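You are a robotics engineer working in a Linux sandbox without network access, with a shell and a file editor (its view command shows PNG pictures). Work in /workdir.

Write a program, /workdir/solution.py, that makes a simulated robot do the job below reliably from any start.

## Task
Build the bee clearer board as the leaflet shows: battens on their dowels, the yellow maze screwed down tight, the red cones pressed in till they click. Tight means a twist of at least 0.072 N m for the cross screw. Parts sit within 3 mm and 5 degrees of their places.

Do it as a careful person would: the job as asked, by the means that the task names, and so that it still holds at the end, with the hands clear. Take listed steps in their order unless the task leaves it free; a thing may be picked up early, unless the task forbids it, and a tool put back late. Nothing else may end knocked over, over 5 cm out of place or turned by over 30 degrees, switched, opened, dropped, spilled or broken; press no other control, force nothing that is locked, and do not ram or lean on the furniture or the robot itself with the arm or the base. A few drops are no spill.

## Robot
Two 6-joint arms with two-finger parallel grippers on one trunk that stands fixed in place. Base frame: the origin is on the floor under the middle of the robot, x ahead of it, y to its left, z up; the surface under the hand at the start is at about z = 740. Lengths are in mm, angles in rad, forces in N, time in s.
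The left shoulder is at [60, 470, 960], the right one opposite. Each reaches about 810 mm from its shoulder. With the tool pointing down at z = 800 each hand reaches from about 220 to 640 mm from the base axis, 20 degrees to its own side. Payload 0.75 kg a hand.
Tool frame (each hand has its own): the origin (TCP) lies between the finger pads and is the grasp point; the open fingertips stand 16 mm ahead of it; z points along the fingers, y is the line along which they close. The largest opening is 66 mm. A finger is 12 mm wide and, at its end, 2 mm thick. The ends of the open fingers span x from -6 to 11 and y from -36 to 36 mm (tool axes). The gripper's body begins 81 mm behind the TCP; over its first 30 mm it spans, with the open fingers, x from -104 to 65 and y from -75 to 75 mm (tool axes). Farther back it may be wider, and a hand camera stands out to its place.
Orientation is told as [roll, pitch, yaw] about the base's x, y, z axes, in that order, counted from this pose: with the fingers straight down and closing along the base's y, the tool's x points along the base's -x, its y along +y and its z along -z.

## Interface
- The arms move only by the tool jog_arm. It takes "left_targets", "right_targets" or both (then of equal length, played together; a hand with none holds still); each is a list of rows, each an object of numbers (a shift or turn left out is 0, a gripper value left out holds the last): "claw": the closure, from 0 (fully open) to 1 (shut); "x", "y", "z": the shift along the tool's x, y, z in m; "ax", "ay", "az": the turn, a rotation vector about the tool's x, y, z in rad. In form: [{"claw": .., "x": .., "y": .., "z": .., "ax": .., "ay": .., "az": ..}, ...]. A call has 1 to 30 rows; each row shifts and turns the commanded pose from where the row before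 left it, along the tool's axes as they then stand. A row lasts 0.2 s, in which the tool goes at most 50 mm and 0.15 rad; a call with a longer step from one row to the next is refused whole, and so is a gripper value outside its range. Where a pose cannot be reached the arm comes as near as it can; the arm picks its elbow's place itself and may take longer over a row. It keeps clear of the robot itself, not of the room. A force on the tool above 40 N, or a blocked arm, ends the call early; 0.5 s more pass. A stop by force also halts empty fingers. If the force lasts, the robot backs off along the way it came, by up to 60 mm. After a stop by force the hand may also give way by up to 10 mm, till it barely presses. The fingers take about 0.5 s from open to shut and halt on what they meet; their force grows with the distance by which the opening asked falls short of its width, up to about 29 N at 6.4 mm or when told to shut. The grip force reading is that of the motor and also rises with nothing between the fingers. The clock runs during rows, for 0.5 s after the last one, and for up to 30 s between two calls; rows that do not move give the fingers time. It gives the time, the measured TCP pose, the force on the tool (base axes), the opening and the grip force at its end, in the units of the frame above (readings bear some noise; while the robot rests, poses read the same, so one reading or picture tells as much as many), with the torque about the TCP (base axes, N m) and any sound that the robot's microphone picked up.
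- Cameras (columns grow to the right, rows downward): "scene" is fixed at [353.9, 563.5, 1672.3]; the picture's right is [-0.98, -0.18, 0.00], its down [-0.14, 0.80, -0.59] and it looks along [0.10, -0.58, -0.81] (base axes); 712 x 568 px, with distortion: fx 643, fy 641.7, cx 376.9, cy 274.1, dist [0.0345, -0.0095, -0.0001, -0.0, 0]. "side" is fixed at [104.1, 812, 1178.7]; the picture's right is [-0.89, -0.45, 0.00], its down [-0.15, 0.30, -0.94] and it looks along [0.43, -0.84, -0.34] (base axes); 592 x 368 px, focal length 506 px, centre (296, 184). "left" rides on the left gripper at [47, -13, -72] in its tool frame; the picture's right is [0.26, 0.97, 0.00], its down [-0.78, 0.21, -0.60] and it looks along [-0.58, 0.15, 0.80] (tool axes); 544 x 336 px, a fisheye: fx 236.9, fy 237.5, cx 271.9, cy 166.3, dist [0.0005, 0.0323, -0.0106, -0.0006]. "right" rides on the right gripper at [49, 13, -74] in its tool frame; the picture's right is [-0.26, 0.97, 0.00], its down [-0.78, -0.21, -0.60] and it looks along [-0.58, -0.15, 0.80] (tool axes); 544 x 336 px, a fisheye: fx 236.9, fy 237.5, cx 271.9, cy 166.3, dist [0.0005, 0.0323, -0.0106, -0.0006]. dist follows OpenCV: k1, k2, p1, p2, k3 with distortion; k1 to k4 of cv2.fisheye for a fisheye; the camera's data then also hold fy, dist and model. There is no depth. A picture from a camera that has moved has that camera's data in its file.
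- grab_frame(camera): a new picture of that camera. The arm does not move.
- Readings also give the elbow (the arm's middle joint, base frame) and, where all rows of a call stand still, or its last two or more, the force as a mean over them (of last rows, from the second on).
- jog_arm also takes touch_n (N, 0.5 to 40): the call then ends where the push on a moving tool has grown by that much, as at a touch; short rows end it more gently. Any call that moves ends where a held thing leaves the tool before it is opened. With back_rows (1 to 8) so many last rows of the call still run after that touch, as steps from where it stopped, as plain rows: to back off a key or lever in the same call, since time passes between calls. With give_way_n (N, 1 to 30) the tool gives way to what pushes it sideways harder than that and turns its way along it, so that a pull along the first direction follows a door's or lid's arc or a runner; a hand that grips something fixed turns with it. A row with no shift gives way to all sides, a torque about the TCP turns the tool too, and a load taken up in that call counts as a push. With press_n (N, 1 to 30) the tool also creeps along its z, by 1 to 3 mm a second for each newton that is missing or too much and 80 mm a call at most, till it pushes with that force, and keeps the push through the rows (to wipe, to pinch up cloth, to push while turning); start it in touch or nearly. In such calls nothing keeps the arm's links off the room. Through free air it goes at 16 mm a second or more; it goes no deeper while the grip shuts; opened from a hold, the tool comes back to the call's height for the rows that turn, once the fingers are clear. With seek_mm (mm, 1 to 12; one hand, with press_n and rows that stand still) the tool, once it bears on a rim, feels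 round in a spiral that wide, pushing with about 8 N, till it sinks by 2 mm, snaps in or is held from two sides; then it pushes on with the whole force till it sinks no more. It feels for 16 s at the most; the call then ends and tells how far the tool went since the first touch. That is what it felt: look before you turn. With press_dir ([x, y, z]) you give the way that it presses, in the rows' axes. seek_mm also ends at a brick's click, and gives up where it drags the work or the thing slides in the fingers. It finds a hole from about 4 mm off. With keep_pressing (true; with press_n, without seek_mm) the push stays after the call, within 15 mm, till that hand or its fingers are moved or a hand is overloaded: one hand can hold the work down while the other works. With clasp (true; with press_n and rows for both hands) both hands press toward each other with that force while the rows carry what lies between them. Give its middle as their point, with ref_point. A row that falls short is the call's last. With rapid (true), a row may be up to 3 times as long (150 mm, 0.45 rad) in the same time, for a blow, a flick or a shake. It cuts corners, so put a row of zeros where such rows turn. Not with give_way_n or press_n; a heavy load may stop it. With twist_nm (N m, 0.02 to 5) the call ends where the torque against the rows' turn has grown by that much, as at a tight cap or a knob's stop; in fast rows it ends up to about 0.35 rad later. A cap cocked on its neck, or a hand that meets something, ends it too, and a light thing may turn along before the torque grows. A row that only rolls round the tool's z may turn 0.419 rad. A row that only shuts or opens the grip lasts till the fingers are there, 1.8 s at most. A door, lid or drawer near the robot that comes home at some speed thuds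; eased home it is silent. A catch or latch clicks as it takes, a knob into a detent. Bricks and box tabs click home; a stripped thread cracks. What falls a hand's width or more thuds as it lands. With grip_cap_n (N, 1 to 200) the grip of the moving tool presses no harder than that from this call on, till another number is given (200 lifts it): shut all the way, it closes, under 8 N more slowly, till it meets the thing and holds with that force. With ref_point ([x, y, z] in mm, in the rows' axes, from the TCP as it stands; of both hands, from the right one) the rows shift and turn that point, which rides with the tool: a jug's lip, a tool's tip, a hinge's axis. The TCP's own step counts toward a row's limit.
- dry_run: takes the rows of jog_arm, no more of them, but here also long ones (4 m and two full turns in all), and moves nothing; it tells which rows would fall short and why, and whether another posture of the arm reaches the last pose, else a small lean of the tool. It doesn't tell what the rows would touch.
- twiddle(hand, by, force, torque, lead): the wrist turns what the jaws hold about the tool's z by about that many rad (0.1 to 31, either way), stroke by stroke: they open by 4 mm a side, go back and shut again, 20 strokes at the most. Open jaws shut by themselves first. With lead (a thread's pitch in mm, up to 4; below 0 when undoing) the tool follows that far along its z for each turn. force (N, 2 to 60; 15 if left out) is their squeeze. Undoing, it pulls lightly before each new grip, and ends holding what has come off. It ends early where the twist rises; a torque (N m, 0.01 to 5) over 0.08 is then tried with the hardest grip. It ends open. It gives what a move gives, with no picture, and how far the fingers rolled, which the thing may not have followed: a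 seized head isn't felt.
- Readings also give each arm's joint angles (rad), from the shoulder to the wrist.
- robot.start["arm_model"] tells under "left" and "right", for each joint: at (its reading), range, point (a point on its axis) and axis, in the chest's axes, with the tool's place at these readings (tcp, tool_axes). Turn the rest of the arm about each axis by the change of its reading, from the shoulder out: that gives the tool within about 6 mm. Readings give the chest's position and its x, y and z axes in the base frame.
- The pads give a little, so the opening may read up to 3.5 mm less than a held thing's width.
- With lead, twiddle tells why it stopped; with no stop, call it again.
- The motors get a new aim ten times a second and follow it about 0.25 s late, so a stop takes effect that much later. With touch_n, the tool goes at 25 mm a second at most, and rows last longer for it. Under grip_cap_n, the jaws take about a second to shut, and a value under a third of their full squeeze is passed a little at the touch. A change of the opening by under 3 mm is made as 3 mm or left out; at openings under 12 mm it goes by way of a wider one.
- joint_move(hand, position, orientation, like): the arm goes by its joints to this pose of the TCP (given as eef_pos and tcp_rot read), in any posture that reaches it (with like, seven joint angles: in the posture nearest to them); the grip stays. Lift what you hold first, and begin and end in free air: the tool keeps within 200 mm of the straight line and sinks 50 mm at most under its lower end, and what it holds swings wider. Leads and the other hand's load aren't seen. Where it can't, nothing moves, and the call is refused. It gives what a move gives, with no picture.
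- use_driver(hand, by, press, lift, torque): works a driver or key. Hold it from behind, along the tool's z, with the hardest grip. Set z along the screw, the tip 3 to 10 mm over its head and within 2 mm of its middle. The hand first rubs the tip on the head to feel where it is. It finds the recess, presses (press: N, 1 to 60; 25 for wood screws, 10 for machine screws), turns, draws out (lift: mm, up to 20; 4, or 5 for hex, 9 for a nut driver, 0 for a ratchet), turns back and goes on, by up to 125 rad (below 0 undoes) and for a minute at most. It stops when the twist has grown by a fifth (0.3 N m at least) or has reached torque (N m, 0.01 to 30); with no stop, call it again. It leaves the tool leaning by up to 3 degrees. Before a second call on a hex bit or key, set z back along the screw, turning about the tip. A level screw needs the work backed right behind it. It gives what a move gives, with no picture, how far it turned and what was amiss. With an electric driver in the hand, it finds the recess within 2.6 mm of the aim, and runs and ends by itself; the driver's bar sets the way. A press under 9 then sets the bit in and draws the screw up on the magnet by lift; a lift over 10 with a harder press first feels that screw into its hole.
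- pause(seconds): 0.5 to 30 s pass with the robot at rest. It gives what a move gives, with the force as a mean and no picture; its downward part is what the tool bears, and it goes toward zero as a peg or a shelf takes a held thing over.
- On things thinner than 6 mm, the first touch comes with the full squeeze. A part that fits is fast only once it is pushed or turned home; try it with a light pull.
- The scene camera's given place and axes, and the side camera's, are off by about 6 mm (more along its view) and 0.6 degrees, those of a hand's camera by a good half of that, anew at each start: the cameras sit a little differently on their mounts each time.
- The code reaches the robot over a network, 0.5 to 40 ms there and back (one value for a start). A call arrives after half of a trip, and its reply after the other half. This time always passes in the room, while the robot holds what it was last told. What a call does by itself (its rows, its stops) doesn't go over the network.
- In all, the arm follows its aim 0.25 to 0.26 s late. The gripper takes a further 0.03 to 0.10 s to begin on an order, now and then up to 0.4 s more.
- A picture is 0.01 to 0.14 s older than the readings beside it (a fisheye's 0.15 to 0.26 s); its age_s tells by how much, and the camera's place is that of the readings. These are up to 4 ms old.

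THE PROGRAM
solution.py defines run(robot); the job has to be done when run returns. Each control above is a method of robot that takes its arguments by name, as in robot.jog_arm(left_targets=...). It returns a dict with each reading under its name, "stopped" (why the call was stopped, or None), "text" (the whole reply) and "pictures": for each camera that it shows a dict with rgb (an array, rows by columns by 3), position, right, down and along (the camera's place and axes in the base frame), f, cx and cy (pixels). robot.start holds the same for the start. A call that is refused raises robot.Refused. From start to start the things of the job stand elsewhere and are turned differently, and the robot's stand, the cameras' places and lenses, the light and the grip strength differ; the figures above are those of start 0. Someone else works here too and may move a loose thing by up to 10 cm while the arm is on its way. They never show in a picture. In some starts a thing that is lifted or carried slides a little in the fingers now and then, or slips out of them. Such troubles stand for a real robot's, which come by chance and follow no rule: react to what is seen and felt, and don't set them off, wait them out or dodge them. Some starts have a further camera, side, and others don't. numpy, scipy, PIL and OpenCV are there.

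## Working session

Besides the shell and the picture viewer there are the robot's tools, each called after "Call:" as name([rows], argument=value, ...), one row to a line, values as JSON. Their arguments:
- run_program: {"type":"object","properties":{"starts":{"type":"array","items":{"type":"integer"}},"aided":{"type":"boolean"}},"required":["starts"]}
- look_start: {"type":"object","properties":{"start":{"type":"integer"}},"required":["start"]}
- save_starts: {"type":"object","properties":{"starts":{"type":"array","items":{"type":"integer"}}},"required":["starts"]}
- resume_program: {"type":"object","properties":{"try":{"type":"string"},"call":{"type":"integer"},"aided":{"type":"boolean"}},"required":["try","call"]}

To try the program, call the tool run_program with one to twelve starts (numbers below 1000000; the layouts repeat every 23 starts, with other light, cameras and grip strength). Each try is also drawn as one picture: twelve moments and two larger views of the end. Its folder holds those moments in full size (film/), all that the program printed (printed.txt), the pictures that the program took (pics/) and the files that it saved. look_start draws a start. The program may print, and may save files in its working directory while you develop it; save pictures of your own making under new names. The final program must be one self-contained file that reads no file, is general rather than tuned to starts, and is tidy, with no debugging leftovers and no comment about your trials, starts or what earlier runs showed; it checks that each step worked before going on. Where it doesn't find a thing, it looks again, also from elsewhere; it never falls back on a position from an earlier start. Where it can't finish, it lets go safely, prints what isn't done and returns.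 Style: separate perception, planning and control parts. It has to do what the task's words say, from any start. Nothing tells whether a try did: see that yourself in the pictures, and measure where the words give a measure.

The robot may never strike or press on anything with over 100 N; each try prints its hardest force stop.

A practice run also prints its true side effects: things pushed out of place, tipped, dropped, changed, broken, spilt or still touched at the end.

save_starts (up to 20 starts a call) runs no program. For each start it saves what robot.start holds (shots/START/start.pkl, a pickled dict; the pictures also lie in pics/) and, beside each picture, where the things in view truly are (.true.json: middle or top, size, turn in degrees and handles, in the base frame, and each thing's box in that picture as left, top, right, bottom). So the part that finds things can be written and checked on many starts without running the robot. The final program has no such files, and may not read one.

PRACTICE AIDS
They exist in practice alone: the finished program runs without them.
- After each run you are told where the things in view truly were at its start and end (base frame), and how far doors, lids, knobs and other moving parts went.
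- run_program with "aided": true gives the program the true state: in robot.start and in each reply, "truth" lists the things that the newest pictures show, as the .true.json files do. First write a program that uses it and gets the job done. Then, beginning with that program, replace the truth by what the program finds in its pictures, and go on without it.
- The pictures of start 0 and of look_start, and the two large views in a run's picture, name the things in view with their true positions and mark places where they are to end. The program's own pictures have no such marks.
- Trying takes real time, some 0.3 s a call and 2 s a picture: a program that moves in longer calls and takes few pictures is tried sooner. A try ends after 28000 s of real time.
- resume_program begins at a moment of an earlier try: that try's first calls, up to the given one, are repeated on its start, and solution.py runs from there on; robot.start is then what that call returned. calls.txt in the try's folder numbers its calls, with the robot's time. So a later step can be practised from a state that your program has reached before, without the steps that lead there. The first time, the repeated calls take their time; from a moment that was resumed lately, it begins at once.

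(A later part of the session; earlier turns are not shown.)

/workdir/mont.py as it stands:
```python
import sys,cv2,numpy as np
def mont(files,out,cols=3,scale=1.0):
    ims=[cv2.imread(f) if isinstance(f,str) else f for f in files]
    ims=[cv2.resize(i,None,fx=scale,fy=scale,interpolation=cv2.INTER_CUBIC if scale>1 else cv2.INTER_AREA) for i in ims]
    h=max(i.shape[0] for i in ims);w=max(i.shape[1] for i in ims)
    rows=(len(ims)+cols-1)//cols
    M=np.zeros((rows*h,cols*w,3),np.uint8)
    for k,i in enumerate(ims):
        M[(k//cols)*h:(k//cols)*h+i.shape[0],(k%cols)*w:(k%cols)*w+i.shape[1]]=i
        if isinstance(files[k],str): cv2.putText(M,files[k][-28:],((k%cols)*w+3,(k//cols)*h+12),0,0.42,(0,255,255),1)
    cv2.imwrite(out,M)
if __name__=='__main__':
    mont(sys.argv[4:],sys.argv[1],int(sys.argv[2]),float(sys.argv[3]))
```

Call:
run_program(starts=[324,325,326,327,328,329,330,331,332,333,338,339])

```text
start 324: the program ran to its end; ended at 1623 s after 1011 calls; force stops 0; side effects: none; picture: runs/086_start324/film.png
truly, at the start (base frame, mm): clearer board middle [643.0, -78.0, 753.0], turned -95.0 degrees; long batten middle [411.0, -155.0, 749.0], turned -90.0 degrees; short batten middle [592.0, 222.0, 749.0], turned 0.0 degrees; long batten middle [470.0, -93.0, 749.0], turned -93.0 degrees; short batten middle [584.0, 285.0, 749.0], turned 165.0 degrees; escape maze middle [581.0, -430.0, 745.0], turned -11.0 degrees; escape cone middle [625.0, 386.0, 752.0], turned -9.0 degrees; escape cone middle [406.0, 224.0, 752.0], turned -110.0 degrees; escape cone middle [447.0, -448.0, 752.0], turned 152.0 degrees; escape cone middle [419.0, -530.0, 752.0], turned 67.0 degrees
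truly, at the end (base frame, mm): clearer board middle [433.0, -2.0, 753.0], turned -89.0 degrees; long batten middle [529.0, 0.0, 758.0], turned -89.0 degrees; short batten middle [439.0, -252.0, 758.0], turned -179.0 degrees; long batten middle [338.0, -5.0, 758.0], turned -89.0 degrees; short batten middle [427.0, 248.0, 758.0], turned -179.0 degrees; escape maze middle [434.0, -2.0, 754.0], turned 91.0 degrees; escape cone middle [467.0, 168.0, 769.0], turned 17.0 degrees; escape cone middle [391.0, 167.0, 769.0], turned 5.0 degrees; escape cone middle [475.0, -171.0, 769.0], turned -41.0 degrees; escape cone middle [399.0, -173.0, 769.0], turned 34.0 degrees; cross screw middle [435.0, -72.0, 753.0], turned 33.0 degrees; cross screw middle [432.0, 68.0, 753.0], turned -69.0 degrees; stubby screwdriver middle [553.0, -515.0, 756.0], turned -2.0 degrees; wing nut middle [526.0, 685.0, 862.0], turned -30.0 degrees; scrap tray middle [595.0, 500.0, 751.0], turned -90.0 degrees; roof board middle [555.0, 735.0, 845.0], turned -30.0 degrees
Mishap: stopped in row 28 (right hand): the held thing left the tool; the commanded pose is now the measured one.
The board is built.

start 325: the program ran to its end; ended at 1589 s after 940 calls; force stops 0; side effects: none; picture: runs/086_start325/film.png
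truly, at the start (base frame, mm): clearer board middle [576.0, -89.0, 753.0], turned -98.0 degrees; long batten middle [343.0, -114.0, 749.0], turned -94.0 degrees; short batten middle [613.0, 277.0, 749.0], turned 179.0 degrees; long batten middle [401.0, -125.0, 749.0], turned -89.0 degrees; short batten middle [548.0, 225.0, 749.0], turned 2.0 degrees; escape maze middle [520.0, -426.0, 745.0], turned -15.0 degrees; escape cone middle [398.0, 328.0, 752.0], turned -56.0 degrees; escape cone middle [398.0, 236.0, 752.0], turned 88.0 degrees; escape cone middle [357.0, -493.0, 752.0], turned -130.0 degrees; escape cone middle [764.0, -463.0, 752.0], turned -170.0 degrees; stubby screwdriver middle [586.0, -550.0, 756.0], turned 32.0 degrees
truly, at the end (base frame, mm): clearer board middle [398.0, -103.0, 753.0], turned -89.0 degrees; long batten middle [492.0, -102.0, 758.0], turned -89.0 degrees; short batten middle [401.0, -353.0, 758.0], turned 1.0 degrees; long batten middle [302.0, -105.0, 758.0], turned -89.0 degrees; short batten middle [394.0, 147.0, 758.0], turned 1.0 degrees; escape maze middle [398.0, -103.0, 754.0], turned 91.0 degrees; escape cone middle [357.0, 66.0, 769.0], turned -18.0 degrees; escape cone middle [433.0, 67.0, 769.0], turned 24.0 degrees; escape cone middle [438.0, -273.0, 769.0], turned -21.0 degrees; escape cone middle [362.0, -274.0, 769.0], turned -133.0 degrees; cross screw middle [398.0, -173.0, 753.0], turned -136.0 degrees; cross screw middle [397.0, -33.0, 753.0], turned -122.0 degrees; wing nut middle [476.0, 635.0, 862.0], turned -30.0 degrees; scrap tray middle [545.0, 450.0, 751.0], turned -90.0 degrees; stubby screwdriver middle [586.0, -550.0, 756.0], turned 32.0 degrees; roof board middle [505.0, 685.0, 845.0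], turned -30.0 degrees
The board is built.

start 326: the program ran to its end; ended at 1480 s after 884 calls; force stops 0; side effects: none; picture: runs/086_start326/film.png
truly, at the start (base frame, mm): clearer board middle [580.0, -128.0, 753.0], turned -97.0 degrees; long batten middle [339.0, -73.0, 749.0], turned -87.0 degrees; short batten middle [533.0, 211.0, 749.0], turned 16.0 degrees; long batten middle [411.0, -119.0, 749.0], turned -91.0 degrees; short batten middle [342.0, 356.0, 749.0], turned -91.0 degrees; escape maze middle [548.0, -462.0, 745.0], turned -3.0 degrees; escape cone middle [616.0, 329.0, 752.0], turned 141.0 degrees; escape cone middle [491.0, 317.0, 752.0], turned -115.0 degrees; escape cone middle [392.0, -426.0, 752.0], turned 5.0 degrees; escape cone middle [355.0, -545.0, 752.0], turned -149.0 degrees; stubby screwdriver middle [565.0, -542.0, 756.0], turned -19.0 degrees
truly, at the end (base frame, mm): clearer board middle [397.0, -100.0, 753.0], turned -89.0 degrees; long batten middle [492.0, -98.0, 758.0], turned -89.0 degrees; short batten middle [394.0, 150.0, 758.0], turned 1.0 degrees; long batten middle [302.0, -101.0, 758.0], turned -89.0 degrees; short batten middle [400.0, -349.0, 758.0], turned -179.0 degrees; escape maze middle [397.0, -100.0, 754.0], turned 91.0 degrees; escape cone middle [357.0, 70.0, 769.0], turned -18.0 degrees; escape cone middle [433.0, 71.0, 769.0], turned 0.0 degrees; escape cone middle [438.0, -269.0, 769.0], turned -83.0 degrees; escape cone middle [362.0, -270.0, 769.0], turned -43.0 degrees; cross screw middle [398.0, -170.0, 753.0], turned 165.0 degrees; cross screw middle [396.0, -30.0, 753.0], turned -38.0 degrees; wing nut middle [476.0, 635.0, 862.0], turned -30.0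 degrees; scrap tray middle [545.0, 450.0, 751.0], turned -90.0 degrees; stubby screwdriver middle [565.0, -542.0, 756.0], turned -19.0 degrees; roof board middle [505.0, 685.0, 845.0], turned -30.0 degrees
The board is built.

start 327: the program ran to its end; ended at 1352 s after 783 calls; force stops 0; side effects: none; picture: runs/086_start327/film.png
truly, at the start (base frame, mm): clearer board middle [528.0, -142.0, 753.0], turned -91.0 degrees; long batten middle [282.0, -164.0, 749.0], turned -91.0 degrees; short batten middle [445.0, 167.0, 749.0], turned 176.0 degrees; long batten middle [348.0, -227.0, 749.0], turned -89.0 degrees; short batten middle [674.0, 257.0, 749.0], turned -4.0 degrees; escape maze middle [474.0, -459.0, 745.0], turned 0.0 degrees; escape cone middle [316.0, 293.0, 752.0], turned 67.0 degrees; escape cone middle [392.0, 286.0, 752.0], turned -160.0 degrees; escape cone middle [310.0, -535.0, 752.0], turned 147.0 degrees; escape cone middle [682.0, -419.0, 752.0], turned 94.0 degrees; stubby screwdriver middle [495.0, -558.0, 756.0], turned 6.0 degrees
truly, at the end (base frame, mm): clearer board middle [382.0, -131.0, 753.0], turned -92.0 degrees; long batten middle [477.0, -134.0, 758.0], turned -92.0 degrees; short batten middle [390.0, 119.0, 758.0], turned 178.0 degrees; long batten middle [287.0, -128.0, 758.0], turned -92.0 degrees; short batten middle [374.0, -381.0, 758.0], turned 178.0 degrees; escape maze middle [382.0, -131.0, 754.0], turned 88.0 degrees; escape cone middle [350.0, 40.0, 769.0], turned -109.0 degrees; escape cone middle [426.0, 38.0, 769.0], turned 87.0 degrees; escape cone middle [415.0, -302.0, 769.0], turned 112.0 degrees; escape cone middle [339.0, -300.0, 769.0], turned 140.0 degrees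; cross screw middle [380.0, -201.0, 753.0], turned -140.0 degrees; cross screw middle [385.0, -61.0, 753.0], turned 44.0 degrees; scrap tray middle [495.0, 450.0, 751.0], turned -90.0 degrees; stubby screwdriver middle [495.0, -558.0, 756.0], turned 6.0 degrees
The board is built.

start 328: the program ran to its end; ended at 1399 s after 785 calls; force stops 0; side effects: none; picture: runs/086_start328/film.png
truly, at the start (base frame, mm): clearer board middle [543.0, -186.0, 753.0], turned -94.0 degrees; long batten middle [265.0, -266.0, 749.0], turned -90.0 degrees; short batten middle [551.0, 134.0, 749.0], turned 6.0 degrees; long batten middle [336.0, -134.0, 749.0], turned -87.0 degrees; short batten middle [478.0, 244.0, 749.0], turned 144.0 degrees; escape maze middle [449.0, -516.0, 745.0], turned 3.0 degrees; escape cone middle [301.0, 307.0, 752.0], turned 61.0 degrees; escape cone middle [317.0, 180.0, 752.0], turned -146.0 degrees; escape cone middle [325.0, -495.0, 752.0], turned -9.0 degrees; escape cone middle [286.0, -607.0, 752.0], turned -106.0 degrees; stubby screwdriver middle [471.0, -590.0, 756.0], turned -1.0 degrees
truly, at the end (base frame, mm): clearer board middle [373.0, -122.0, 753.0], turned -90.0 degrees; long batten middle [468.0, -122.0, 758.0], turned -90.0 degrees; short batten middle [374.0, -372.0, 758.0], turned -180.0 degrees; long batten middle [278.0, -123.0, 758.0], turned -90.0 degrees; short batten middle [372.0, 128.0, 758.0], turned -180.0 degrees; escape maze middle [373.0, -123.0, 754.0], turned 90.0 degrees; escape cone middle [410.0, 48.0, 769.0], turned 104.0 degrees; escape cone middle [334.0, 47.0, 769.0], turned 135.0 degrees; escape cone middle [336.0, -293.0, 769.0], turned -3.0 degrees;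 escape cone middle [412.0, -292.0, 769.0], turned 54.0 degrees; cross screw middle [373.0, -192.0, 753.0], turned -158.0 degrees; cross screw middle [373.0, -52.0, 753.0], turned -98.0 degrees; wing nut middle [426.0, 585.0, 862.0], turned -30.0 degrees; scrap tray middle [495.0, 400.0, 751.0], turned -90.0 degrees; roof board middle [455.0, 635.0, 845.0], turned -30.0 degrees; nest board middle [455.0, 635.0, 829.0], turned -30.0 degrees
The board is built.

start 329: the program ran to its end; ended at 1514 s after 890 calls; force stops 0; side effects: none; picture: runs/086_start329/film.png
truly, at the start (base frame, mm): clearer board middle [606.0, -136.0, 753.0], turned -93.0 degrees; long batten middle [330.0, -155.0, 749.0], turned -89.0 degrees; short batten middle [557.0, 170.0, 749.0], turned 0.0 degrees; long batten middle [411.0, -126.0, 749.0], turned -98.0 degrees; short batten middle [593.0, 234.0, 749.0], turned 11.0 degrees; escape maze middle [488.0, -468.0, 745.0], turned -17.0 degrees; escape cone middle [525.0, 324.0, 752.0], turned -15.0 degrees; escape cone middle [387.0, 300.0, 752.0], turned -170.0 degrees; escape cone middle [363.0, -470.0, 752.0], turned 119.0 degrees; escape cone middle [379.0, -594.0, 752.0], turned 52.0 degrees; stubby screwdriver middle [547.0, -559.0, 756.0], turned 6.0 degrees
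truly, at the end (base frame, mm): clearer board middle [402.0, -122.0, 753.0], turned -89.0 degrees; long batten middle [497.0, -120.0, 758.0], turned -88.0 degrees; short batten middle [396.0, 128.0, 758.0], turned 1.0 degrees; long batten middle [307.0, -124.0, 758.0], turned -89.0 degrees; short batten middle [408.0, -372.0, 758.0], turned -179.0 degrees; escape maze middle [402.0, -122.0, 754.0], turned 92.0 degrees; escape cone middle [360.0, 47.0, 769.0], turned -30.0 degrees; escape cone middle [436.0, 49.0, 769.0], turned 137.0 degrees; escape cone middle [444.0, -291.0, 769.0], turned 27.0 degrees; escape cone middle [368.0, -293.0, 769.0], turned 71.0 degrees; cross screw middle [404.0, -192.0, 753.0], turned 41.0 degrees; cross screw middle [400.0, -52.0, 753.0], turned -53.0 degrees; wing nut middle [476.0, 635.0, 862.0], turned -30.0 degrees; scrap tray middle [545.0, 450.0, 751.0], turned -90.0 degrees; stubby screwdriver middle [547.0, -559.0, 756.0], turned 6.0 degrees; roof board middle [505.0, 685.0, 845.0], turned -30.0 degrees
Mishap: stopped in row 5 (right hand): the held thing left the tool; the commanded pose is now the measured one.
The board is built.

start 330: the program ran to its end; ended at 1458 s after 848 calls; force stops 0; side effects: none; picture: runs/086_start330/film.png
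truly, at the start (base frame, mm): clearer board middle [602.0, -91.0, 753.0], turned -87.0 degrees; long batten middle [395.0, -59.0, 749.0], turned -92.0 degrees; short batten middle [639.0, 233.0, 749.0], turned -1.0 degrees; long batten middle [447.0, -34.0, 749.0], turned -90.0 degrees; short batten middle [607.0, 273.0, 749.0], turned 0.0 degrees; escape maze middle [561.0, -416.0, 745.0], turned -3.0 degrees; escape cone middle [574.0, 334.0, 752.0], turned 128.0 degrees; escape cone middle [463.0, 347.0, 752.0], turned 142.0 degrees; escape cone middle [518.0, -549.0, 752.0], turned 170.0 degrees; escape cone middle [407.0, -518.0, 752.0], turned -115.0 degrees; stubby screwdriver middle [580.0, -490.0, 756.0], turned 0.0 degrees
truly, at the end (base frame, mm): clearer board middle [434.0, -24.0, 753.0], turned -90.0 degrees; long batten middle [529.0, -23.0, 758.0], turned -90.0 degrees; short batten middle [433.0, 226.0, 758.0], turned 0.0 degrees; long batten middle [339.0, -25.0, 758.0], turned -90.0 degrees; short batten middle [435.0, -274.0, 758.0], turned -180.0 degrees; escape maze middle [434.0, -24.0, 754.0], turned -90.0 degrees; escape cone middle [395.0, 146.0, 769.0], turned 93.0 degrees; escape cone middle [471.0, 146.0, 769.0], turned 67.0 degrees; escape cone middle [397.0, -194.0, 769.0], turned -135.0 degrees; escape cone middle [473.0, -194.0, 769.0], turned -21.0 degrees; cross screw middle [434.0, -94.0, 753.0], turned -155.0 degrees; cross screw middle [433.0, 46.0, 753.0], turned -91.0 degrees; stubby screwdriver middle [580.0, -490.0, 756.0], turned 0.0 degrees; wing nut middle [526.0, 685.0, 862.0], turned -30.0 degrees; scrap tray middle [595.0, 500.0, 751.0], turned -90.0 degrees; roof board middle [555.0, 735.0, 845.0], turned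 -30.0 degrees
The board is built.

start 331: the program ran to its end; ended at 1446 s after 819 calls; force stops 0; side effects: none; picture: runs/086_start331/film.png
truly, at the start (base frame, mm): clearer board middle [527.0, -192.0, 753.0], turned -91.0 degrees; long batten middle [279.0, -192.0, 749.0], turned -89.0 degrees; short batten middle [487.0, 112.0, 749.0], turned -1.0 degrees; long batten middle [349.0, -138.0, 749.0], turned -91.0 degrees; short batten middle [534.0, 198.0, 749.0], turned -165.0 degrees; escape maze middle [470.0, -509.0, 745.0], turned 2.0 degrees; escape cone middle [392.0, 188.0, 752.0], turned -91.0 degrees; escape cone middle [341.0, 307.0, 752.0], turned -71.0 degrees; escape cone middle [323.0, -623.0, 752.0], turned 77.0 degrees; escape cone middle [291.0, -534.0, 752.0], turned 134.0 degrees; stubby screwdriver middle [468.0, -590.0, 756.0], turned 10.0 degrees
truly, at the end (base frame, mm): clearer board middle [391.0, -120.0, 753.0], turned -89.0 degrees; long batten middle [486.0, -118.0, 758.0], turned -88.0 degrees; short batten middle [385.0, 129.0, 758.0], turned 1.0 degrees; long batten middle [296.0, -123.0, 758.0], turned -89.0 degrees; short batten middle [397.0, -371.0, 758.0], turned 1.0 degrees; escape maze middle [391.0, -121.0, 754.0], turned 92.0 degrees; escape cone middle [425.0, 51.0, 769.0], turned -111.0 degrees; escape cone middle [349.0, 49.0, 769.0], turned -140.0 degrees; escape cone middle [433.0, -289.0, 769.0], turned 58.0 degrees; escape cone middle [357.0, -291.0, 769.0], turned 15.0 degrees; cross screw middle [393.0, -190.0, 753.0], turned -164.0 degrees; cross screw middle [389.0, -50.0, 753.0], turned 0.0 degrees; scrap tray middle [495.0, 400.0, 751.0], turned -90.0 degrees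; stubby screwdriver middle [468.0, -590.0, 756.0], turned 10.0 degrees
The board is built.

start 332: the program ran to its end; ended at 1495 s after 852 calls; force stops 0; side effects: none; picture: runs/086_start332/film.png
truly, at the start (base frame, mm): clearer board middle [528.0, -138.0, 753.0], turned -90.0 degrees; long batten middle [305.0, -205.0, 749.0], turned -91.0 degrees; short batten middle [510.0, 170.0, 749.0], turned -8.0 degrees; long batten middle [374.0, -87.0, 749.0], turned -90.0 degrees; short batten middle [492.0, 281.0, 749.0], turned -153.0 degrees; escape maze middle [695.0, -452.0, 745.0], turned -78.0 degrees; escape cone middle [339.0, 261.0, 752.0], turned -65.0 degrees; escape cone middle [314.0, 116.0, 752.0], turned 95.0 degrees; escape cone middle [291.0, -570.0, 752.0], turned 146.0 degrees; escape cone middle [390.0, -564.0, 752.0], turned -62.0 degrees; stubby screwdriver middle [467.0, -449.0, 756.0], turned 13.0 degrees
truly, at the end (base frame, mm): clearer board middle [390.0, -120.0, 753.0], turned -91.0 degrees; long batten middle [485.0, -121.0, 758.0], turned -91.0 degrees; short batten middle [394.0, 130.0, 758.0], turned -1.0 degrees; long batten middle [295.0, -118.0, 758.0], turned -91.0 degrees; short batten middle [387.0, -370.0, 758.0], turned -1.0 degrees; escape maze middle [390.0, -120.0, 754.0], turned 89.0 degrees; escape cone middle [430.0, 50.0, 769.0], turned -132.0 degrees; escape cone middle [354.0, 51.0, 769.0], turned -13.0 degrees; escape cone middle [349.0, -289.0, 769.0], turned 37.0 degrees; escape cone middle [425.0, -290.0, 769.0], turned 36.0 degrees; cross screw middle [389.0, -190.0, 753.0], turned 13.0 degrees; cross screw middle [391.0, -50.0, 753.0], turned -9.0 degrees; stubby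 screwdriver middle [467.0, -449.0, 756.0], turned 13.0 degrees; wing nut middle [426.0, 635.0, 862.0], turned -30.0 degrees; scrap tray middle [495.0, 450.0, 751.0], turned -90.0 degrees; roof board middle [455.0, 685.0, 845.0], turned -30.0 degrees
The board is built.

start 333: the program ran to its end; ended at 1533 s after 831 calls; force stops 0; side effects: none; picture: runs/086_start333/film.png
truly, at the start (base frame, mm): clearer board middle [566.0, -145.0, 753.0], turned -92.0 degrees; long batten middle [358.0, -225.0, 749.0], turned 90.0 degrees; short batten middle [645.0, 249.0, 749.0], turned 178.0 degrees; long batten middle [405.0, -137.0, 749.0], turned -92.0 degrees; short batten middle [682.0, 161.0, 749.0], turned 9.0 degrees; escape maze middle [547.0, -484.0, 745.0], turned -3.0 degrees; escape cone middle [439.0, 253.0, 752.0], turned 139.0 degrees; escape cone middle [353.0, 365.0, 752.0], turned -152.0 degrees; escape cone middle [417.0, -445.0, 752.0], turned 14.0 degrees; escape cone middle [404.0, -532.0, 752.0], turned -48.0 degrees
truly, at the end (base frame, mm): clearer board middle [394.0, -130.0, 753.0], turned -90.0 degrees; long batten middle [489.0, -130.0, 758.0], turned 90.0 degrees; short batten middle [396.0, 120.0, 758.0], turned 180.0 degrees; long batten middle [299.0, -129.0, 758.0], turned -90.0 degrees; short batten middle [393.0, -379.0, 758.0], turned 180.0 degrees; escape maze middle [492.0, -240.0, 772.0], turned 56.0 degrees; escape cone middle [439.0, 253.0, 752.0], turned 139.0 degrees; escape cone middle [353.0, 365.0, 752.0], turned -152.0 degrees; escape cone middle [417.0, -445.0, 752.0], turned 14.0 degrees; escape cone middle [404.0, -532.0, 752.0], turned -48.0 degrees; wing nut middle [476.0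, 635.0, 862.0], turned -30.0 degrees; scrap tray middle [545.0, 450.0, 751.0], turned -90.0 degrees; stubby screwdriver middle [510.0, -570.0, 756.0], turned 3.0 degrees; roof board middle [505.0, 685.0, 845.0], turned -30.0 degrees; nest board middle [505.0, 685.0, 829.0], turned -30.0 degrees; nest board middle [505.0, 685.0, 814.0], turned -30.0 degrees
Mishap: stopped in row 20 (right hand): the held thing left the tool; the commanded pose is now the measured one.
Mishap: no maze is to be found.
Mishap: no maze is to be found.
Mishap: no maze is to be found.
Mishap: no maze is to be found.
Mishap: no maze is to be found.
Mishap: no maze is to be found.
Mishap: no maze is to be found.
Mishap: no maze is to be found.
Mishap: no maze is to be found.
Mishap: no maze is to be found.
Not done: maze, left screw, right screw, cone 1, cone 2, cone 3, cone 4.

start 338: the program ran to its end; ended at 1492 s after 835 calls; force stops 0; side effects: none; picture: runs/086_start338/film.png
truly, at the start (base frame, mm): clearer board middle [539.0, -126.0, 753.0], turned -93.0 degrees; long batten middle [283.0, -146.0, 749.0], turned -91.0 degrees; short batten middle [545.0, 182.0, 749.0], turned 3.0 degrees; long batten middle [351.0, -60.0, 749.0], turned -91.0 degrees; short batten middle [526.0, 242.0, 749.0], turned -1.0 degrees; escape maze middle [749.0, -455.0, 745.0], turned -82.0 degrees; escape cone middle [544.0, 311.0, 752.0], turned -76.0 degrees; escape cone middle [319.0, 365.0, 752.0], turned 102.0 degrees; escape cone middle [521.0, -567.0, 752.0], turned -126.0 degrees; escape cone middle [295.0, -551.0, 752.0], turned -122.0 degrees; cross screw middle [617.0, -458.0, 754.0], turned -90.0 degrees; cross screw middle [617.0, -502.0, 754.0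], turned -90.0 degrees; stubby screwdriver middle [477.0, -459.0, 756.0], turned -24.0 degrees; leaflet middle [796.0, -105.0, 873.0], turned -86.0 degrees
truly, at the end (base frame, mm): clearer board middle [393.0, -111.0, 753.0], turned -89.0 degrees; long batten middle [488.0, -110.0, 758.0], turned -89.0 degrees; short batten middle [391.0, 139.0, 758.0], turned 0.0 degrees; long batten middle [298.0, -112.0, 758.0], turned -89.0 degrees; short batten middle [396.0, -361.0, 758.0], turned 1.0 degrees; escape maze middle [394.0, -111.0, 754.0], turned -89.0 degrees; escape cone middle [429.0, 60.0, 769.0], turned -10.0 degrees; escape cone middle [353.0, 59.0, 769.0], turned -51.0 degrees; escape cone middle [357.0, -281.0, 769.0], turned 86.0 degrees; escape cone middle [433.0, -280.0, 769.0], turned 16.0 degrees; cross screw middle [394.0, -181.0, 753.0], turned -35.0 degrees; cross screw middle [392.0, -41.0, 753.0], turned 102.0 degrees; stubby screwdriver middle [477.0, -459.0, 756.0], turned -24.0 degrees; wing nut middle [426.0, 635.0, 862.0], turned -30.0 degrees; scrap tray middle [495.0, 450.0, 751.0], turned -90.0 degrees; roof board middle [455.0, 685.0, 845.0], turned -30.0 degrees
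The board is built.

start 339: the program ran to its end; ended at 2619 s after 1297 calls; force stops 0; side effects: none; picture: runs/086_start339/film.png
truly, at the start (base frame, mm): clearer board middle [610.0, -84.0, 753.0], turned -93.0 degrees; long batten middle [404.0, -16.0, 749.0], turned -88.0 degrees; short batten middle [563.0, 226.0, 749.0], turned -4.0 degrees; long batten middle [450.0, -85.0, 749.0], turned -90.0 degrees; short batten middle [627.0, 282.0, 749.0], turned -3.0 degrees; escape maze middle [543.0, -413.0, 745.0], turned 5.0 degrees; escape cone middle [491.0, 373.0, 752.0], turned 104.0 degrees; escape cone middle [609.0, 355.0, 752.0], turned 16.0 degrees; escape cone middle [404.0, -397.0, 752.0], turned -156.0 degrees; escape cone middle [406.0, -476.0, 752.0], turned -155.0 degrees; stubby screwdriver middle [524.0, -507.0, 756.0], turned -17.0 degrees
truly, at the end (base frame, mm): clearer board middle [440.0, -10.0, 753.0], turned -89.0 degrees; long batten middle [535.0, -9.0, 758.0], turned -89.0 degrees; short batten middle [438.0, 240.0, 758.0], turned 1.0 degrees; long batten middle [345.0, -11.0, 758.0], turned -90.0 degrees; short batten middle [442.0, -260.0, 758.0], turned -179.0 degrees; escape maze middle [582.0, -340.0, 745.0], turned 13.0 degrees; escape cone middle [491.0, 373.0, 752.0], turned 104.0 degrees; escape cone middle [609.0, 355.0, 752.0], turned 16.0 degrees; escape cone middle [404.0, -397.0, 752.0], turned -156.0 degrees; escape cone middle [406.0, -476.0, 752.0], turned -155.0 degrees; stubby screwdriver middle [524.0, -507.0, 756.0], turned -17.0 degrees; wing nut middle [526.0, 685.0, 862.0], turned -30.0 degrees; scrap tray middle [595.0, 500.0, 751.0], turned -90.0 degrees; roof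 board middle [555.0, 735.0, 845.0], turned -30.0 degrees; nest board middle [555.0, 735.0, 829.0], turned -30.0 degrees; nest board middle [555.0, 735.0, 814.0], turned -30.0 degrees
Mishap: the right hand did not see the board.
Mishap: the board is not seen where it was.
Mishap: the right hand did not see the board.
Mishap: the right hand did not see the board.
Mishap: the right hand did not see the board.
Mishap: the board is not seen where it was.
Mishap: stopped in row 4 (left hand): the held thing left the tool; the commanded pose is now the measured one.
Mishap: the short batten does not sit on its seat.
Mishap: the right hand did not see the board.
Mishap: no maze is to be found.
Mishap: the right hand did not see the board.
Mishap: no maze is to be found.
Mishap: the right hand did not see the board.
Mishap: the maze is not seen where it was.
Mishap: the right hand did not see the board.
Mishap: no maze is to be found.
Mishap: no maze is to be found.
Mishap: the right hand did not see the board.
Mishap: the right hand did not see the board.
Mishap: no maze is to be found.
Not done: maze, left screw, right screw, cone 1, cone 2, cone 3, cone 4.
```

```bash
cd /workdir; p=runs/086_start339/pics; ls $p | grep png | sort -n | head -32 | tr '\n' ' '; python mont.py v/a.png 4 0.6 $(ls $p | grep "right.png" | sort -n | head -11 | sed "s#^#$p/#") $p/$(ls $p | grep "left.png" | sort -n | head -2 | tail -1); python mont.py v/b.png 2 0.9 runs/086_start333/film/11* runs/086_start339/film/11*; sed -n '/^def find_camera_mount/,/^class /p' src/35_calib.py
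```

```text
000_left.png 000_right.png 000_scene.png 000_side.png 003_left.png 007_right.png 010_scene.png 012_left.png 015_left.png 017_left.png 019_left.png 022_left.png 024_left.png 027_left.png 029_left.png 031_left.png 035_right.png 038_right.png 040_right.png 043_right.png 045_right.png 048_right.png 050_right.png 053_right.png 055_right.png 060_left.png 062_left.png 064_left.png 067_left.png 069_left.png 071_left.png 075_right.png def find_camera_mount(picture, told_tool, opening):
    """The hand camera's pose in the tool's axes, from the fingers' outline."""
    told = inverse(told_tool) @ told_camera_pose(picture)
    view = View(picture, told)
    view.rgb = 255 * (view.rgb / 255) ** 0.8
    lever = carried(view.eye, np.zeros(3))
    prior = lever @ spread(3.5, 4.5, 0.005, 0.005) @ lever.T
    fit = best_fit(view, Fingers(opening), [pose()] * 6, prior)
    return inverse(fit.frame) @ told, fit


class ArmModel:
```

View /workdir/v/a.png

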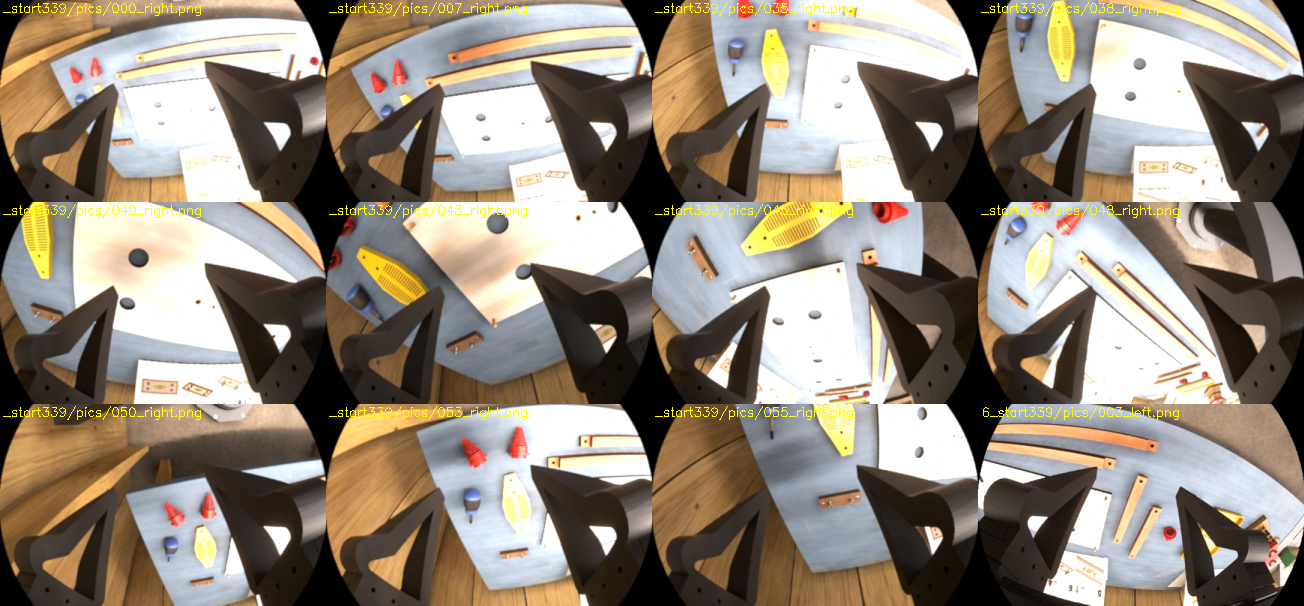

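View /workdir/v/b.png

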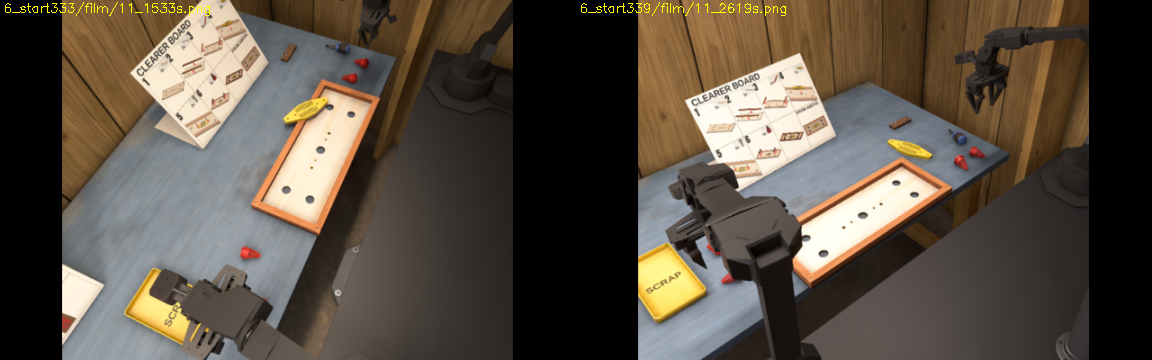

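```bash
cd /workdir && sed -n '/^class Chart/,/^def find_lumps/p' src/40_find.py; grep -n "def resting_height" -A8 src/*.py; sed -n 1,50p src/20_shapes.py; sed -n '/^class EdgeSearch/,/def hold/p' src/30_fit.py; sed -n '/^class Board/,/def gaps_to_marks/p' src/20_shapes.py
```

```text
class Chart:
    """The table from above, pieced together from views; the closest view counts most."""

    LOW, HIGH = np.array([170.0, -760.0]), np.array([900.0, 640.0])
    BACK = 600.0                            # only behind this do leaflets stand

    def __init__(self, views, cell=3.0):
        self.views, self.cell = views, cell
        self.xs, self.ys = (np.arange(low, high, cell) for low, high in zip(self.LOW, self.HIGH))
        self.points = np.stack(np.meshgrid(self.xs, self.ys, [TABLE + Board.THICK], indexing="ij"), -1)[:, :, 0]
        self.colours, sharpness = [], []
        for view in views:
            sight = self.points - view.eye
            seen = ndimage.minimum_filter(view.sees(self.points), 3)
            sharpness.append(seen * -sight[..., 2] * 300 ** 2 / norm(sight) ** 3)
            self.colours.append(view.sample(view.project(self.points)))
        self.sharpness = np.array(sharpness, np.float32)
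        self.seen = self.sharpness.max(0) > 0.06

    def blend(self, feature, favour=4.0):
        """A feature of each view's colours, averaged with favour for the sharper views."""
        weights = self.sharpness ** favour
        total = sum(weight * feature(colours) for weight, colours in zip(weights, self.colours))
        return total / (weights.sum(0) + 0.03 ** favour)

    def _rise(self, tone, axis):
        def rise(colours):
            slopes = np.gradient(cv2.GaussianBlur(colours @ np.float32(tone), (0, 0), 0.7))
            return slopes[axis] / (np.hypot(*slopes) + 9)
        return cv2.GaussianBlur(self.blend(rise), (0, 0), 0.8)

    def outline_scores(self, shape):
        """For each cell, how well the shape's outline matches round it at best, and at which yaw."""
        edges = shape.edges(5000 * EZ)
        half = int(norm(edges[:, 0, :2]).max() / self.cell) + 2
        rises = [np.pad(self._rise(edges[0, 3], axis), half) for axis in (0, 1)]
        edges = edges[::1 + len(edges) // 60]
        pulls = -unit(edges[:, 2]) / len(edges)
        (rows, columns), yaws = self.seen.shape, np.arange(0, np.pi, min(2.2 / half, 0.1))
        scores = np.zeros((len(yaws), rows, columns), np.float32)
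        for score, yaw in zip(scores, yaws):
            cells = np.rint(edges[:, 0] @ rot_z(yaw).T / self.cell).astype(int) + half
            for (row, column, _), pull in zip(cells, pulls @ rot_z(yaw).T):
                for rise, weight in zip(rises, pull):
                    cv2.scaleAdd(rise[row:row + rows, column:column + columns], weight, score, score)
        return scores.max(0), yaws[scores.argmax(0)]

    def redness(self):
        feature = self.blend(lambda c: c @ np.float32([1, -2, 1]) / (c.sum(-1) + 30))
        return cv2.GaussianBlur(np.clip(feature, 0, 0.5), (0, 0), 7 / self.cell)

    def specks(self):
        """How much less blue light each cell has than all round it."""
        def darkness(colours):
            light = np.uint8(40 * np.log(colours[..., 2] + 8))
            around = cv2.morphologyEx(light, cv2.MORPH_CLOSE, np.ones((int(16 / self.cell) | 1,) * 2))
            return (around - light) / 40
        return cv2.GaussianBlur(self.blend(darkness, 1.0), (0, 0), 3 / self.cell)

    def peaks(self, scores, least, count):
        """The cells of the highest peaks."""
        top = (scores == ndimage.maximum_filter(scores, int(20 / self.cell) | 1)) & (scores > least)
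        return [tuple(cell) for cell in np.argwhere(top)[np.argsort(-scores[top])[:count]]]

    def unlike_table(self):
        """The share of the views in which each cell is not the bare table, the bluest large thing in a view."""
        x, y = self.points[..., 0], self.points[..., 1]
        middle, shares = (x > 350) & (x < 700) & (np.abs(y) < 550), []
        for colours, sharpness in zip(self.colours, self.sharpness):
            red, green, blue = np.moveaxis(cv2.GaussianBlur(colours, (0, 0), 0.7), -1, 0) + 8
            blueness, light = np.log(blue / red), np.log(green)
            table = middle & (sharpness > 0.06) & (blueness > -0.28) & (red < 235)
            blueness -= np.percentile(blueness[table], 70) if table.any() else 0.1
            around = cv2.medianBlur(np.uint8(40 * light), int(100 / self.cell) | 1) / 40
            white = (green > 190) & (blueness < -0.06) & (x > self.BACK)
            shares.append((blueness < -0.15) | (blueness > 0.3) | (light < around - 0.55) | white)
        return (self.sharpness * shares).sum(0) / (self.sharpness.sum(0) + 0.03)


def resting_height(point, board):
    """The height of what is under a point: the board or the table."""
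    on_board = np.all(np.abs(apply(inverse(board.frame), point)[:2]) < Board.HALF)
    return TABLE + Board.THICK * on_board


def fit_in_views(views, shape, starts, prior, others):
    """Fits a shape in the views that show it best, one after the other. Gives its support and pose."""
    def shown(view):
        return np.linalg.det(EdgeSearch(view, shape, starts[0], others).hold() + 0.1 * np.eye(2))

    def latest(chain):
        return max(chain[::-1], key=lambda fit: fit.good(0.6, 8))

    first, *more = sorted(views, key=shown, reverse=True)[:3]
    best = (0.0, None)
    fits = [fit_shape(first, shape, start, prior, others) for start in starts]
    for fit in sorted(fits, key=lambda fit: -fit.support * fit.found)[:3]:
        chain = [fit]
        for view in more:
            known = latest(chain)
            chain.append(fit_shape(view, shape, known.frame, known.covariance + prior / 10, others))
        found = sum(fit.found for fit in chain)
        support = found / (1 + sum(fit.found / fit.support for fit in chain if fit.found))
        if found > 10 and max(fit.weakest for fit in chain) > 0.5 and support > best[0]:
            best = (support, latest(chain).frame)
    return best


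def find_board(view, shape, doubt, last):
    """The board's pose from a view whose camera is known only within doubt, or None."""
    chart = Chart([view], 5.0)
    scores, yaws = chart.outline_scores(BOARD)
    guesses = [(pose(chart.points[cell], rot_z(yaws[cell])), spread(6, 1, 0.002, 0.03))
               for cell in chart.peaks(scores, 0.1, 4)]
    for start, prior in guesses + [(last, spread(40, 1, 0.002, 0.12))] * (last is not None):
        lever = carried(view.eye, start[:3, 3])
        fit = best_fit(view, shape, [start] * 4, prior + lever @ doubt @ lever.T)
        note("find board", view, fit, start)  # DEV
        if fit.good(0.55, 60) and fit.weakest > 0.35:
            sight = fit.frame[:3, 3] - view.eye
            middle = view.eye + sight * (TABLE + Board.THICK - view.eye[2]) / sight[2]
            return pose(middle, rot_z(yaw_of(fit.frame) % np.pi))
    return None


def find_parts(chart, shape, count, room, board, last_places):
    """The poses of up to so many things of a shape that the room does not know of yet.

    Round the places where such things were last, a fainter outline is worth a closer look.
    """
    if shape is CONE:
        scores, least, prior = chart.redness(), 0.15, spread(6, 0.7, 0.03, 0.25)
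    else:
        (scores, yaws), least = chart.outline_scores(shape), 0.35
        prior = spread(3, 0.7, 0.003, 3 / shape.blocks[..., 0].max())
    known = [thing for thing in room.things if thing is not board and not isinstance(thing.shape, Lump)]
    scores *= room.on_table(chart.points, -20)
    scores[sum(norm(chart.points[..., :2] - place[:2]) < 25 for place in last_places) > 0] *= 1.6
    scores[scores > least] *= room.distances(chart.points[scores > least] + 4 * EZ, known) > 5
    found = []
    for cell in chart.peaks(scores, least, 4 * count + 12):
        point = chart.points[cell] * (1, 1, 0)
        point[2] = resting_height(point, board)
        others = known + [Part(shape, frame) for frame in found]
        if len(found) == count or room.distances(point[None] + 5 * EZ, others)[0] < 3:
            continue
        if shape is CONE:
            starts = [lying_cone(point - 6 * rot_z(heading)[:, 0], heading) for heading in circle(12)]
            starts.append(pose(point + Cone.COLLAR * EZ))
        else:
            starts = [pose(point, rot_z(yaws[cell]))]
        support, frame = fit_in_views(chart.views, shape, starts, prior, others + [board])
        if support < 0.8 and point[2] > TABLE:
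            askew = fit_in_views(chart.views, shape, starts, prior + spread(0, 5, 0.05, 0), others + [board])
            if askew[0] > support and askew[1][2, 3] > point[2] - 2:
                support, frame = askew
        note("find", shape.name, float(scores[cell]), point[:2], float(support))  # DEV
        if support > 0.66:
            found.append(squared_up(shape, frame))
    return found


def screws_in_block(view, block):
    """The block's places at which a screw hides the black hole."""
    def light(x):
        points = ring(np.array([x, 0, ScrewBlock.HEIGHT]), 1.0, 1, PALE, 6)[:, 0]
        return view.sample(view.project(apply(block, points))[None]).mean()

    return [at for at in ScrewBlock.SCREWS if light(at[0]) > 0.65 * light(0.4 * at[0])]


def screw_on_ground(view, point, board):
    """A loose screw's shape: it is darker than the board, and also less blue than the table or its shadow."""
    red, _, blue = np.median(view.sample(view.project(ring(point, 16, 1, PALE)[None, :, 0]))[0], 0) + 1
    unshaded = 4 * np.array([blue, 0, -red]) / (red + blue)
    tone = DARK if resting_height(point, board) > TABLE else unshaded + 0.6 * DARK
    return Screw(tone, tone)


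def find_loose_screw(chart, around, room, board):
    """The pose of a screw that lies or stands on the table or the board around a point, or None."""
    others = [thing for thing in room.things if thing is not board]
    scores = chart.specks() * room.on_table(chart.points, 5) * (norm((chart.points - around)[..., :2]) < 90)
    points = chart.points[scores > 0.1]
    scores[scores > 0.1] *= np.minimum(room.distances(points + 3 * EZ, others),
                                       BOARD.gaps_to_marks(apply(inverse(board.frame), points))) > 4
    best = (0.7, None)
    for cell in chart.peaks(scores, 0.1, 6):
        point = chart.points[cell] * (1, 1, 0)
        point[2] = resting_height(point, board)
        shape = screw_on_ground(chart.views[chart.sharpness[:, cell[0], cell[1]].argmax()], point, board)
        starts = [lying_screw(point + 5 * rot_z(heading)[:, 0], heading) for heading in circle(16)]
        starts.append(pose(point + Screw.LENGTH * EZ))
        support, frame = fit_in_views(chart.views, shape, starts, spread(3, 0.5, 0.02, 0.2), ())
        note("find screw", float(scores[cell]), point[:2], float(support))  # DEV
        if support > best[0] and room.distances(apply(frame, [-6 * EZ]), others)[0] > 2:
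            best = (support, squared_up(SCREW, frame))
    return best[1]


def find_table_edges(chart):
    """The x of the table's front edge and the y of its right edge; the arms' base plates are grey like it."""
    plates = (chart.points[..., 0] < 262) & (np.abs(chart.points[..., 1]) > 330)
    table = (chart.unlike_table < 0.5) & chart.seen & ~plates
    front = chart.xs[np.argmax(table.sum(1) > 220 / chart.cell)]
    right = chart.ys[np.argmax(table.sum(0) > 200 / chart.cell)]
    return front, right


def easel_behind(chart, blob):
    """A slope that rises behind a blob's front edge, the only part of a tall thing that the chart shows in place."""
    columns = np.flatnonzero(blob.any(0))
    fronts = chart.points[blob.argmax(0)[columns], columns] * (1, 1, 0)
    lines = [pose(point, rot_z(yaw)) for point in fronts[::4] for yaw in deg(np.arange(-20, 21))]
    line = max(lines, key=lambda line: np.sum(np.abs(apply(inverse(line), fronts)[:, 0]) < 6))
    local = apply(inverse(line), fronts)
    along = local[np.abs(local[:, 0]) < 12, 1]
    steps = [((x - 3, along.min() - 5, 0), (200, along.max() + 5, 2 * x + 45)) for x in range(0, 121, 20)]
    return Part(Lump(*steps), raised(line, TABLE))


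def shaft_of(chart, room, handle):
    """A box round the thin shaft that may stick out of a small thing, in a list."""
    def thinness(colours):
        light = np.log(colours[..., 1] + 8)
        return np.abs(light - cv2.medianBlur(light, 5))

    frames = [pose(handle.frame[:3, 3], rot_z(heading)) for heading in circle(60)]
    points = np.concatenate([apply(frame, [(x, 0, 5) for x in range(28, 66, 2)]) for frame in frames])
    thin = ndimage.map_coordinates(chart.blend(thinness, 2.0), ((points[:, :2] - chart.LOW) / chart.cell).T, order=1)
    scores = np.sqrt(thin * (room.distances(points, room.things) > 7)).reshape(len(frames), -1).mean(1)
    return [Part(Lump(((20, -5, 0), (76, 5, 20))), frames[scores.argmax()])] if scores.max() > 0.3 else []


def find_lumps(chart, room):
src/40_find.py:87:def resting_height(point, board):
src/40_find.py-88-    """The height of what is under a point: the board or the table."""
src/40_find.py-89-    on_board = np.all(np.abs(apply(inverse(board.frame), point)[:2]) < Board.HALF)
src/40_find.py-90-    return TABLE + Board.THICK * on_board
src/40_find.py-91-
src/40_find.py-92-
src/40_find.py-93-def fit_in_views(views, shape, starts, prior, others):
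src/40_find.py-94-    """Fits a shape in the views that show it best, one after the other. Gives its support and pose."""
src/40_find.py-95-    def shown(view):
# ======================================================================================
# The parts' shapes
# ======================================================================================
# A shape gives the edges that an eye sees as rows of (point, span, outward direction, tone) in
# its own axes, and blocks that tell what it hides.
# A tone weighs red, green and blue so that the part is higher than what lies outside the edge.

TABLE = 740.0
PALE = np.array([0.35, 0.25, 0.4])
DARK = -PALE
ORANGE = np.array([0.9, -0.35, -0.9])
LIT = np.array([0.9, 0.0, -0.9])
BROWN = np.array([1.0, 0.0, -1.5])
YELLOW = np.array([0.46, 0.46, -1.2])
BRIGHT_YELLOW = np.array([0.5, 0.6, -0.5])
STEEL = np.array([-0.4, -0.45, 0.9])
SHADED_STEEL = np.array([-0.5, -0.5, 0.5])
RED = np.array([0.6, -1.1, 0.0])


def line(start, end, outward, tone, step=3.0, weight=1.0):
    start, end = np.array(start, float), np.array(end, float)
    count = max(int(norm(end - start) / step), 2)
    edges = np.empty((count, 4, 3))
    edges[:, 0] = start + (np.arange(count)[:, None] + 0.5) / count * (end - start)
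    edges[:, 1:] = weight * (end - start) / count, outward, tone
    return edges


def ring(centre, radius, side, tone, count=20, weight=1.0):
    """A level circle: side is 1 round a disc and -1 round a hole."""
    angles = circle(count)
    radial = np.stack([np.cos(angles), np.sin(angles), 0 * angles], 1)
    spans = cross(EZ, radial) * weight * 2 * np.pi * radius / count
    return np.stack([centre + radius * radial, spans, side * radial, np.tile(tone, (count, 1))], 1)


def wall(start, end, bottom, top, eye, tone, step=3.0, brow=None):
    """The edges of an upright face whose outside is on the right of the way from start to end.

    A face that is turned to the eye shows its foot, and also its brow if that has a tone.
    """
    outward = cross(unit(np.array([*end, 0.0]) - (*start, 0)), EZ)
    facing = (eye - (*start, 0)) @ outward > 0
    shown = [(top, tone)] if not facing else [(bottom, tone)] + [(top, brow)] * (brow is not None)
    return np.concatenate([line((*start, z), (*end, z), outward, own, step, 1 / len(shown)) for z, own in shown])


def sides(corners):
    return zip(corners, corners[1:] + corners[:1])
class EdgeSearch:
    """The tone's drops across each visible edge of a shape, within a reach in pixels."""

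    LEAST_DROP, EDGE_NOISE = 9.0, 0.55

    def __init__(self, view, shape, frame, others):
        edges = moved_edges(frame, shape.edges(apply(inverse(frame), view.eye)))
        points = edges[:, 0]
        keep = view.sees(points)
        keep[keep] = ~hidden(view.eye, points[keep], others)
        edges, points = edges[keep], points[keep]
        pixels = view.project(points)
        along = (view.project(points + 0.1 * edges[:, 1]) - pixels) / 0.1
        normals = unit(along)[:, ::-1] * (1, -1)
        outward = np.sum(normals * (view.project(points + 0.3 * edges[:, 2]) - pixels), 1)
        normals *= np.sign(outward)[:, None]
        gradient = np.stack([np.sum(normals * (view.project(points + 0.1 * axis) - pixels), 1) / 0.1
                             for axis in np.eye(3)], 1)
        self.view, self.pixels, self.normals, self.tones = view, pixels, normals, edges[:, 3]
        self.jacobian = np.hstack([gradient, cross(points - frame[:3, 3], gradient)])
        # Samples that crowd into the same pixels must not count as independent.
        self.worth = np.minimum(norm(along) / 4, 1.5)

    def hold(self, chosen=slice(None)):
class Board:
    """Origin in the middle of the top face, x along the length."""

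    name = "board"
    HALF, THICK = np.array([260.0, 105.0]), 9.0
    DOWEL, DOWEL_HEIGHT = np.array([250.0, 95.0]), 17.0
    PEG, PEG_HEIGHT, INSERT = 42.0, 7.0, 70.0
    CONE_HOLES = [(x, y) for x in (170.0, -170.0) for y in (38.0, -38.0)]

    def __init__(self):
        self.dowels = [np.array([sx * self.DOWEL[0], sy * self.DOWEL[1], 0])
                       for sx in (1, -1) for sy in (1, -1)]
        self.pegs = [side * self.PEG * EX for side in (1, -1)]
        self.flat = np.concatenate(
            [wall(a, b, 0, 0, np.zeros(3), PALE, 4) for a, b in sides(rectangle(*self.HALF))]
            + [ring(np.zeros(3), 14.0, -1, PALE)]
            + [ring(np.array([x, y, 0]), 13.0, -1, PALE) for x, y in self.CONE_HOLES]
            + [ring(side * self.INSERT * EX, 5.0, 1, -EZ, 12) for side in (1, -1)])
        self.blocks = np.array(
            [[(*-self.HALF, -self.THICK), (*self.HALF, 0)]]
            + [[at - (3, 3, 0), at + (3, 3, self.DOWEL_HEIGHT)] for at in self.dowels]
            + [[at - (2.5, 2.5, 0), at + (2.5, 2.5, self.PEG_HEIGHT)] for at in self.pegs])

    def gaps_to_marks(self, points):
```

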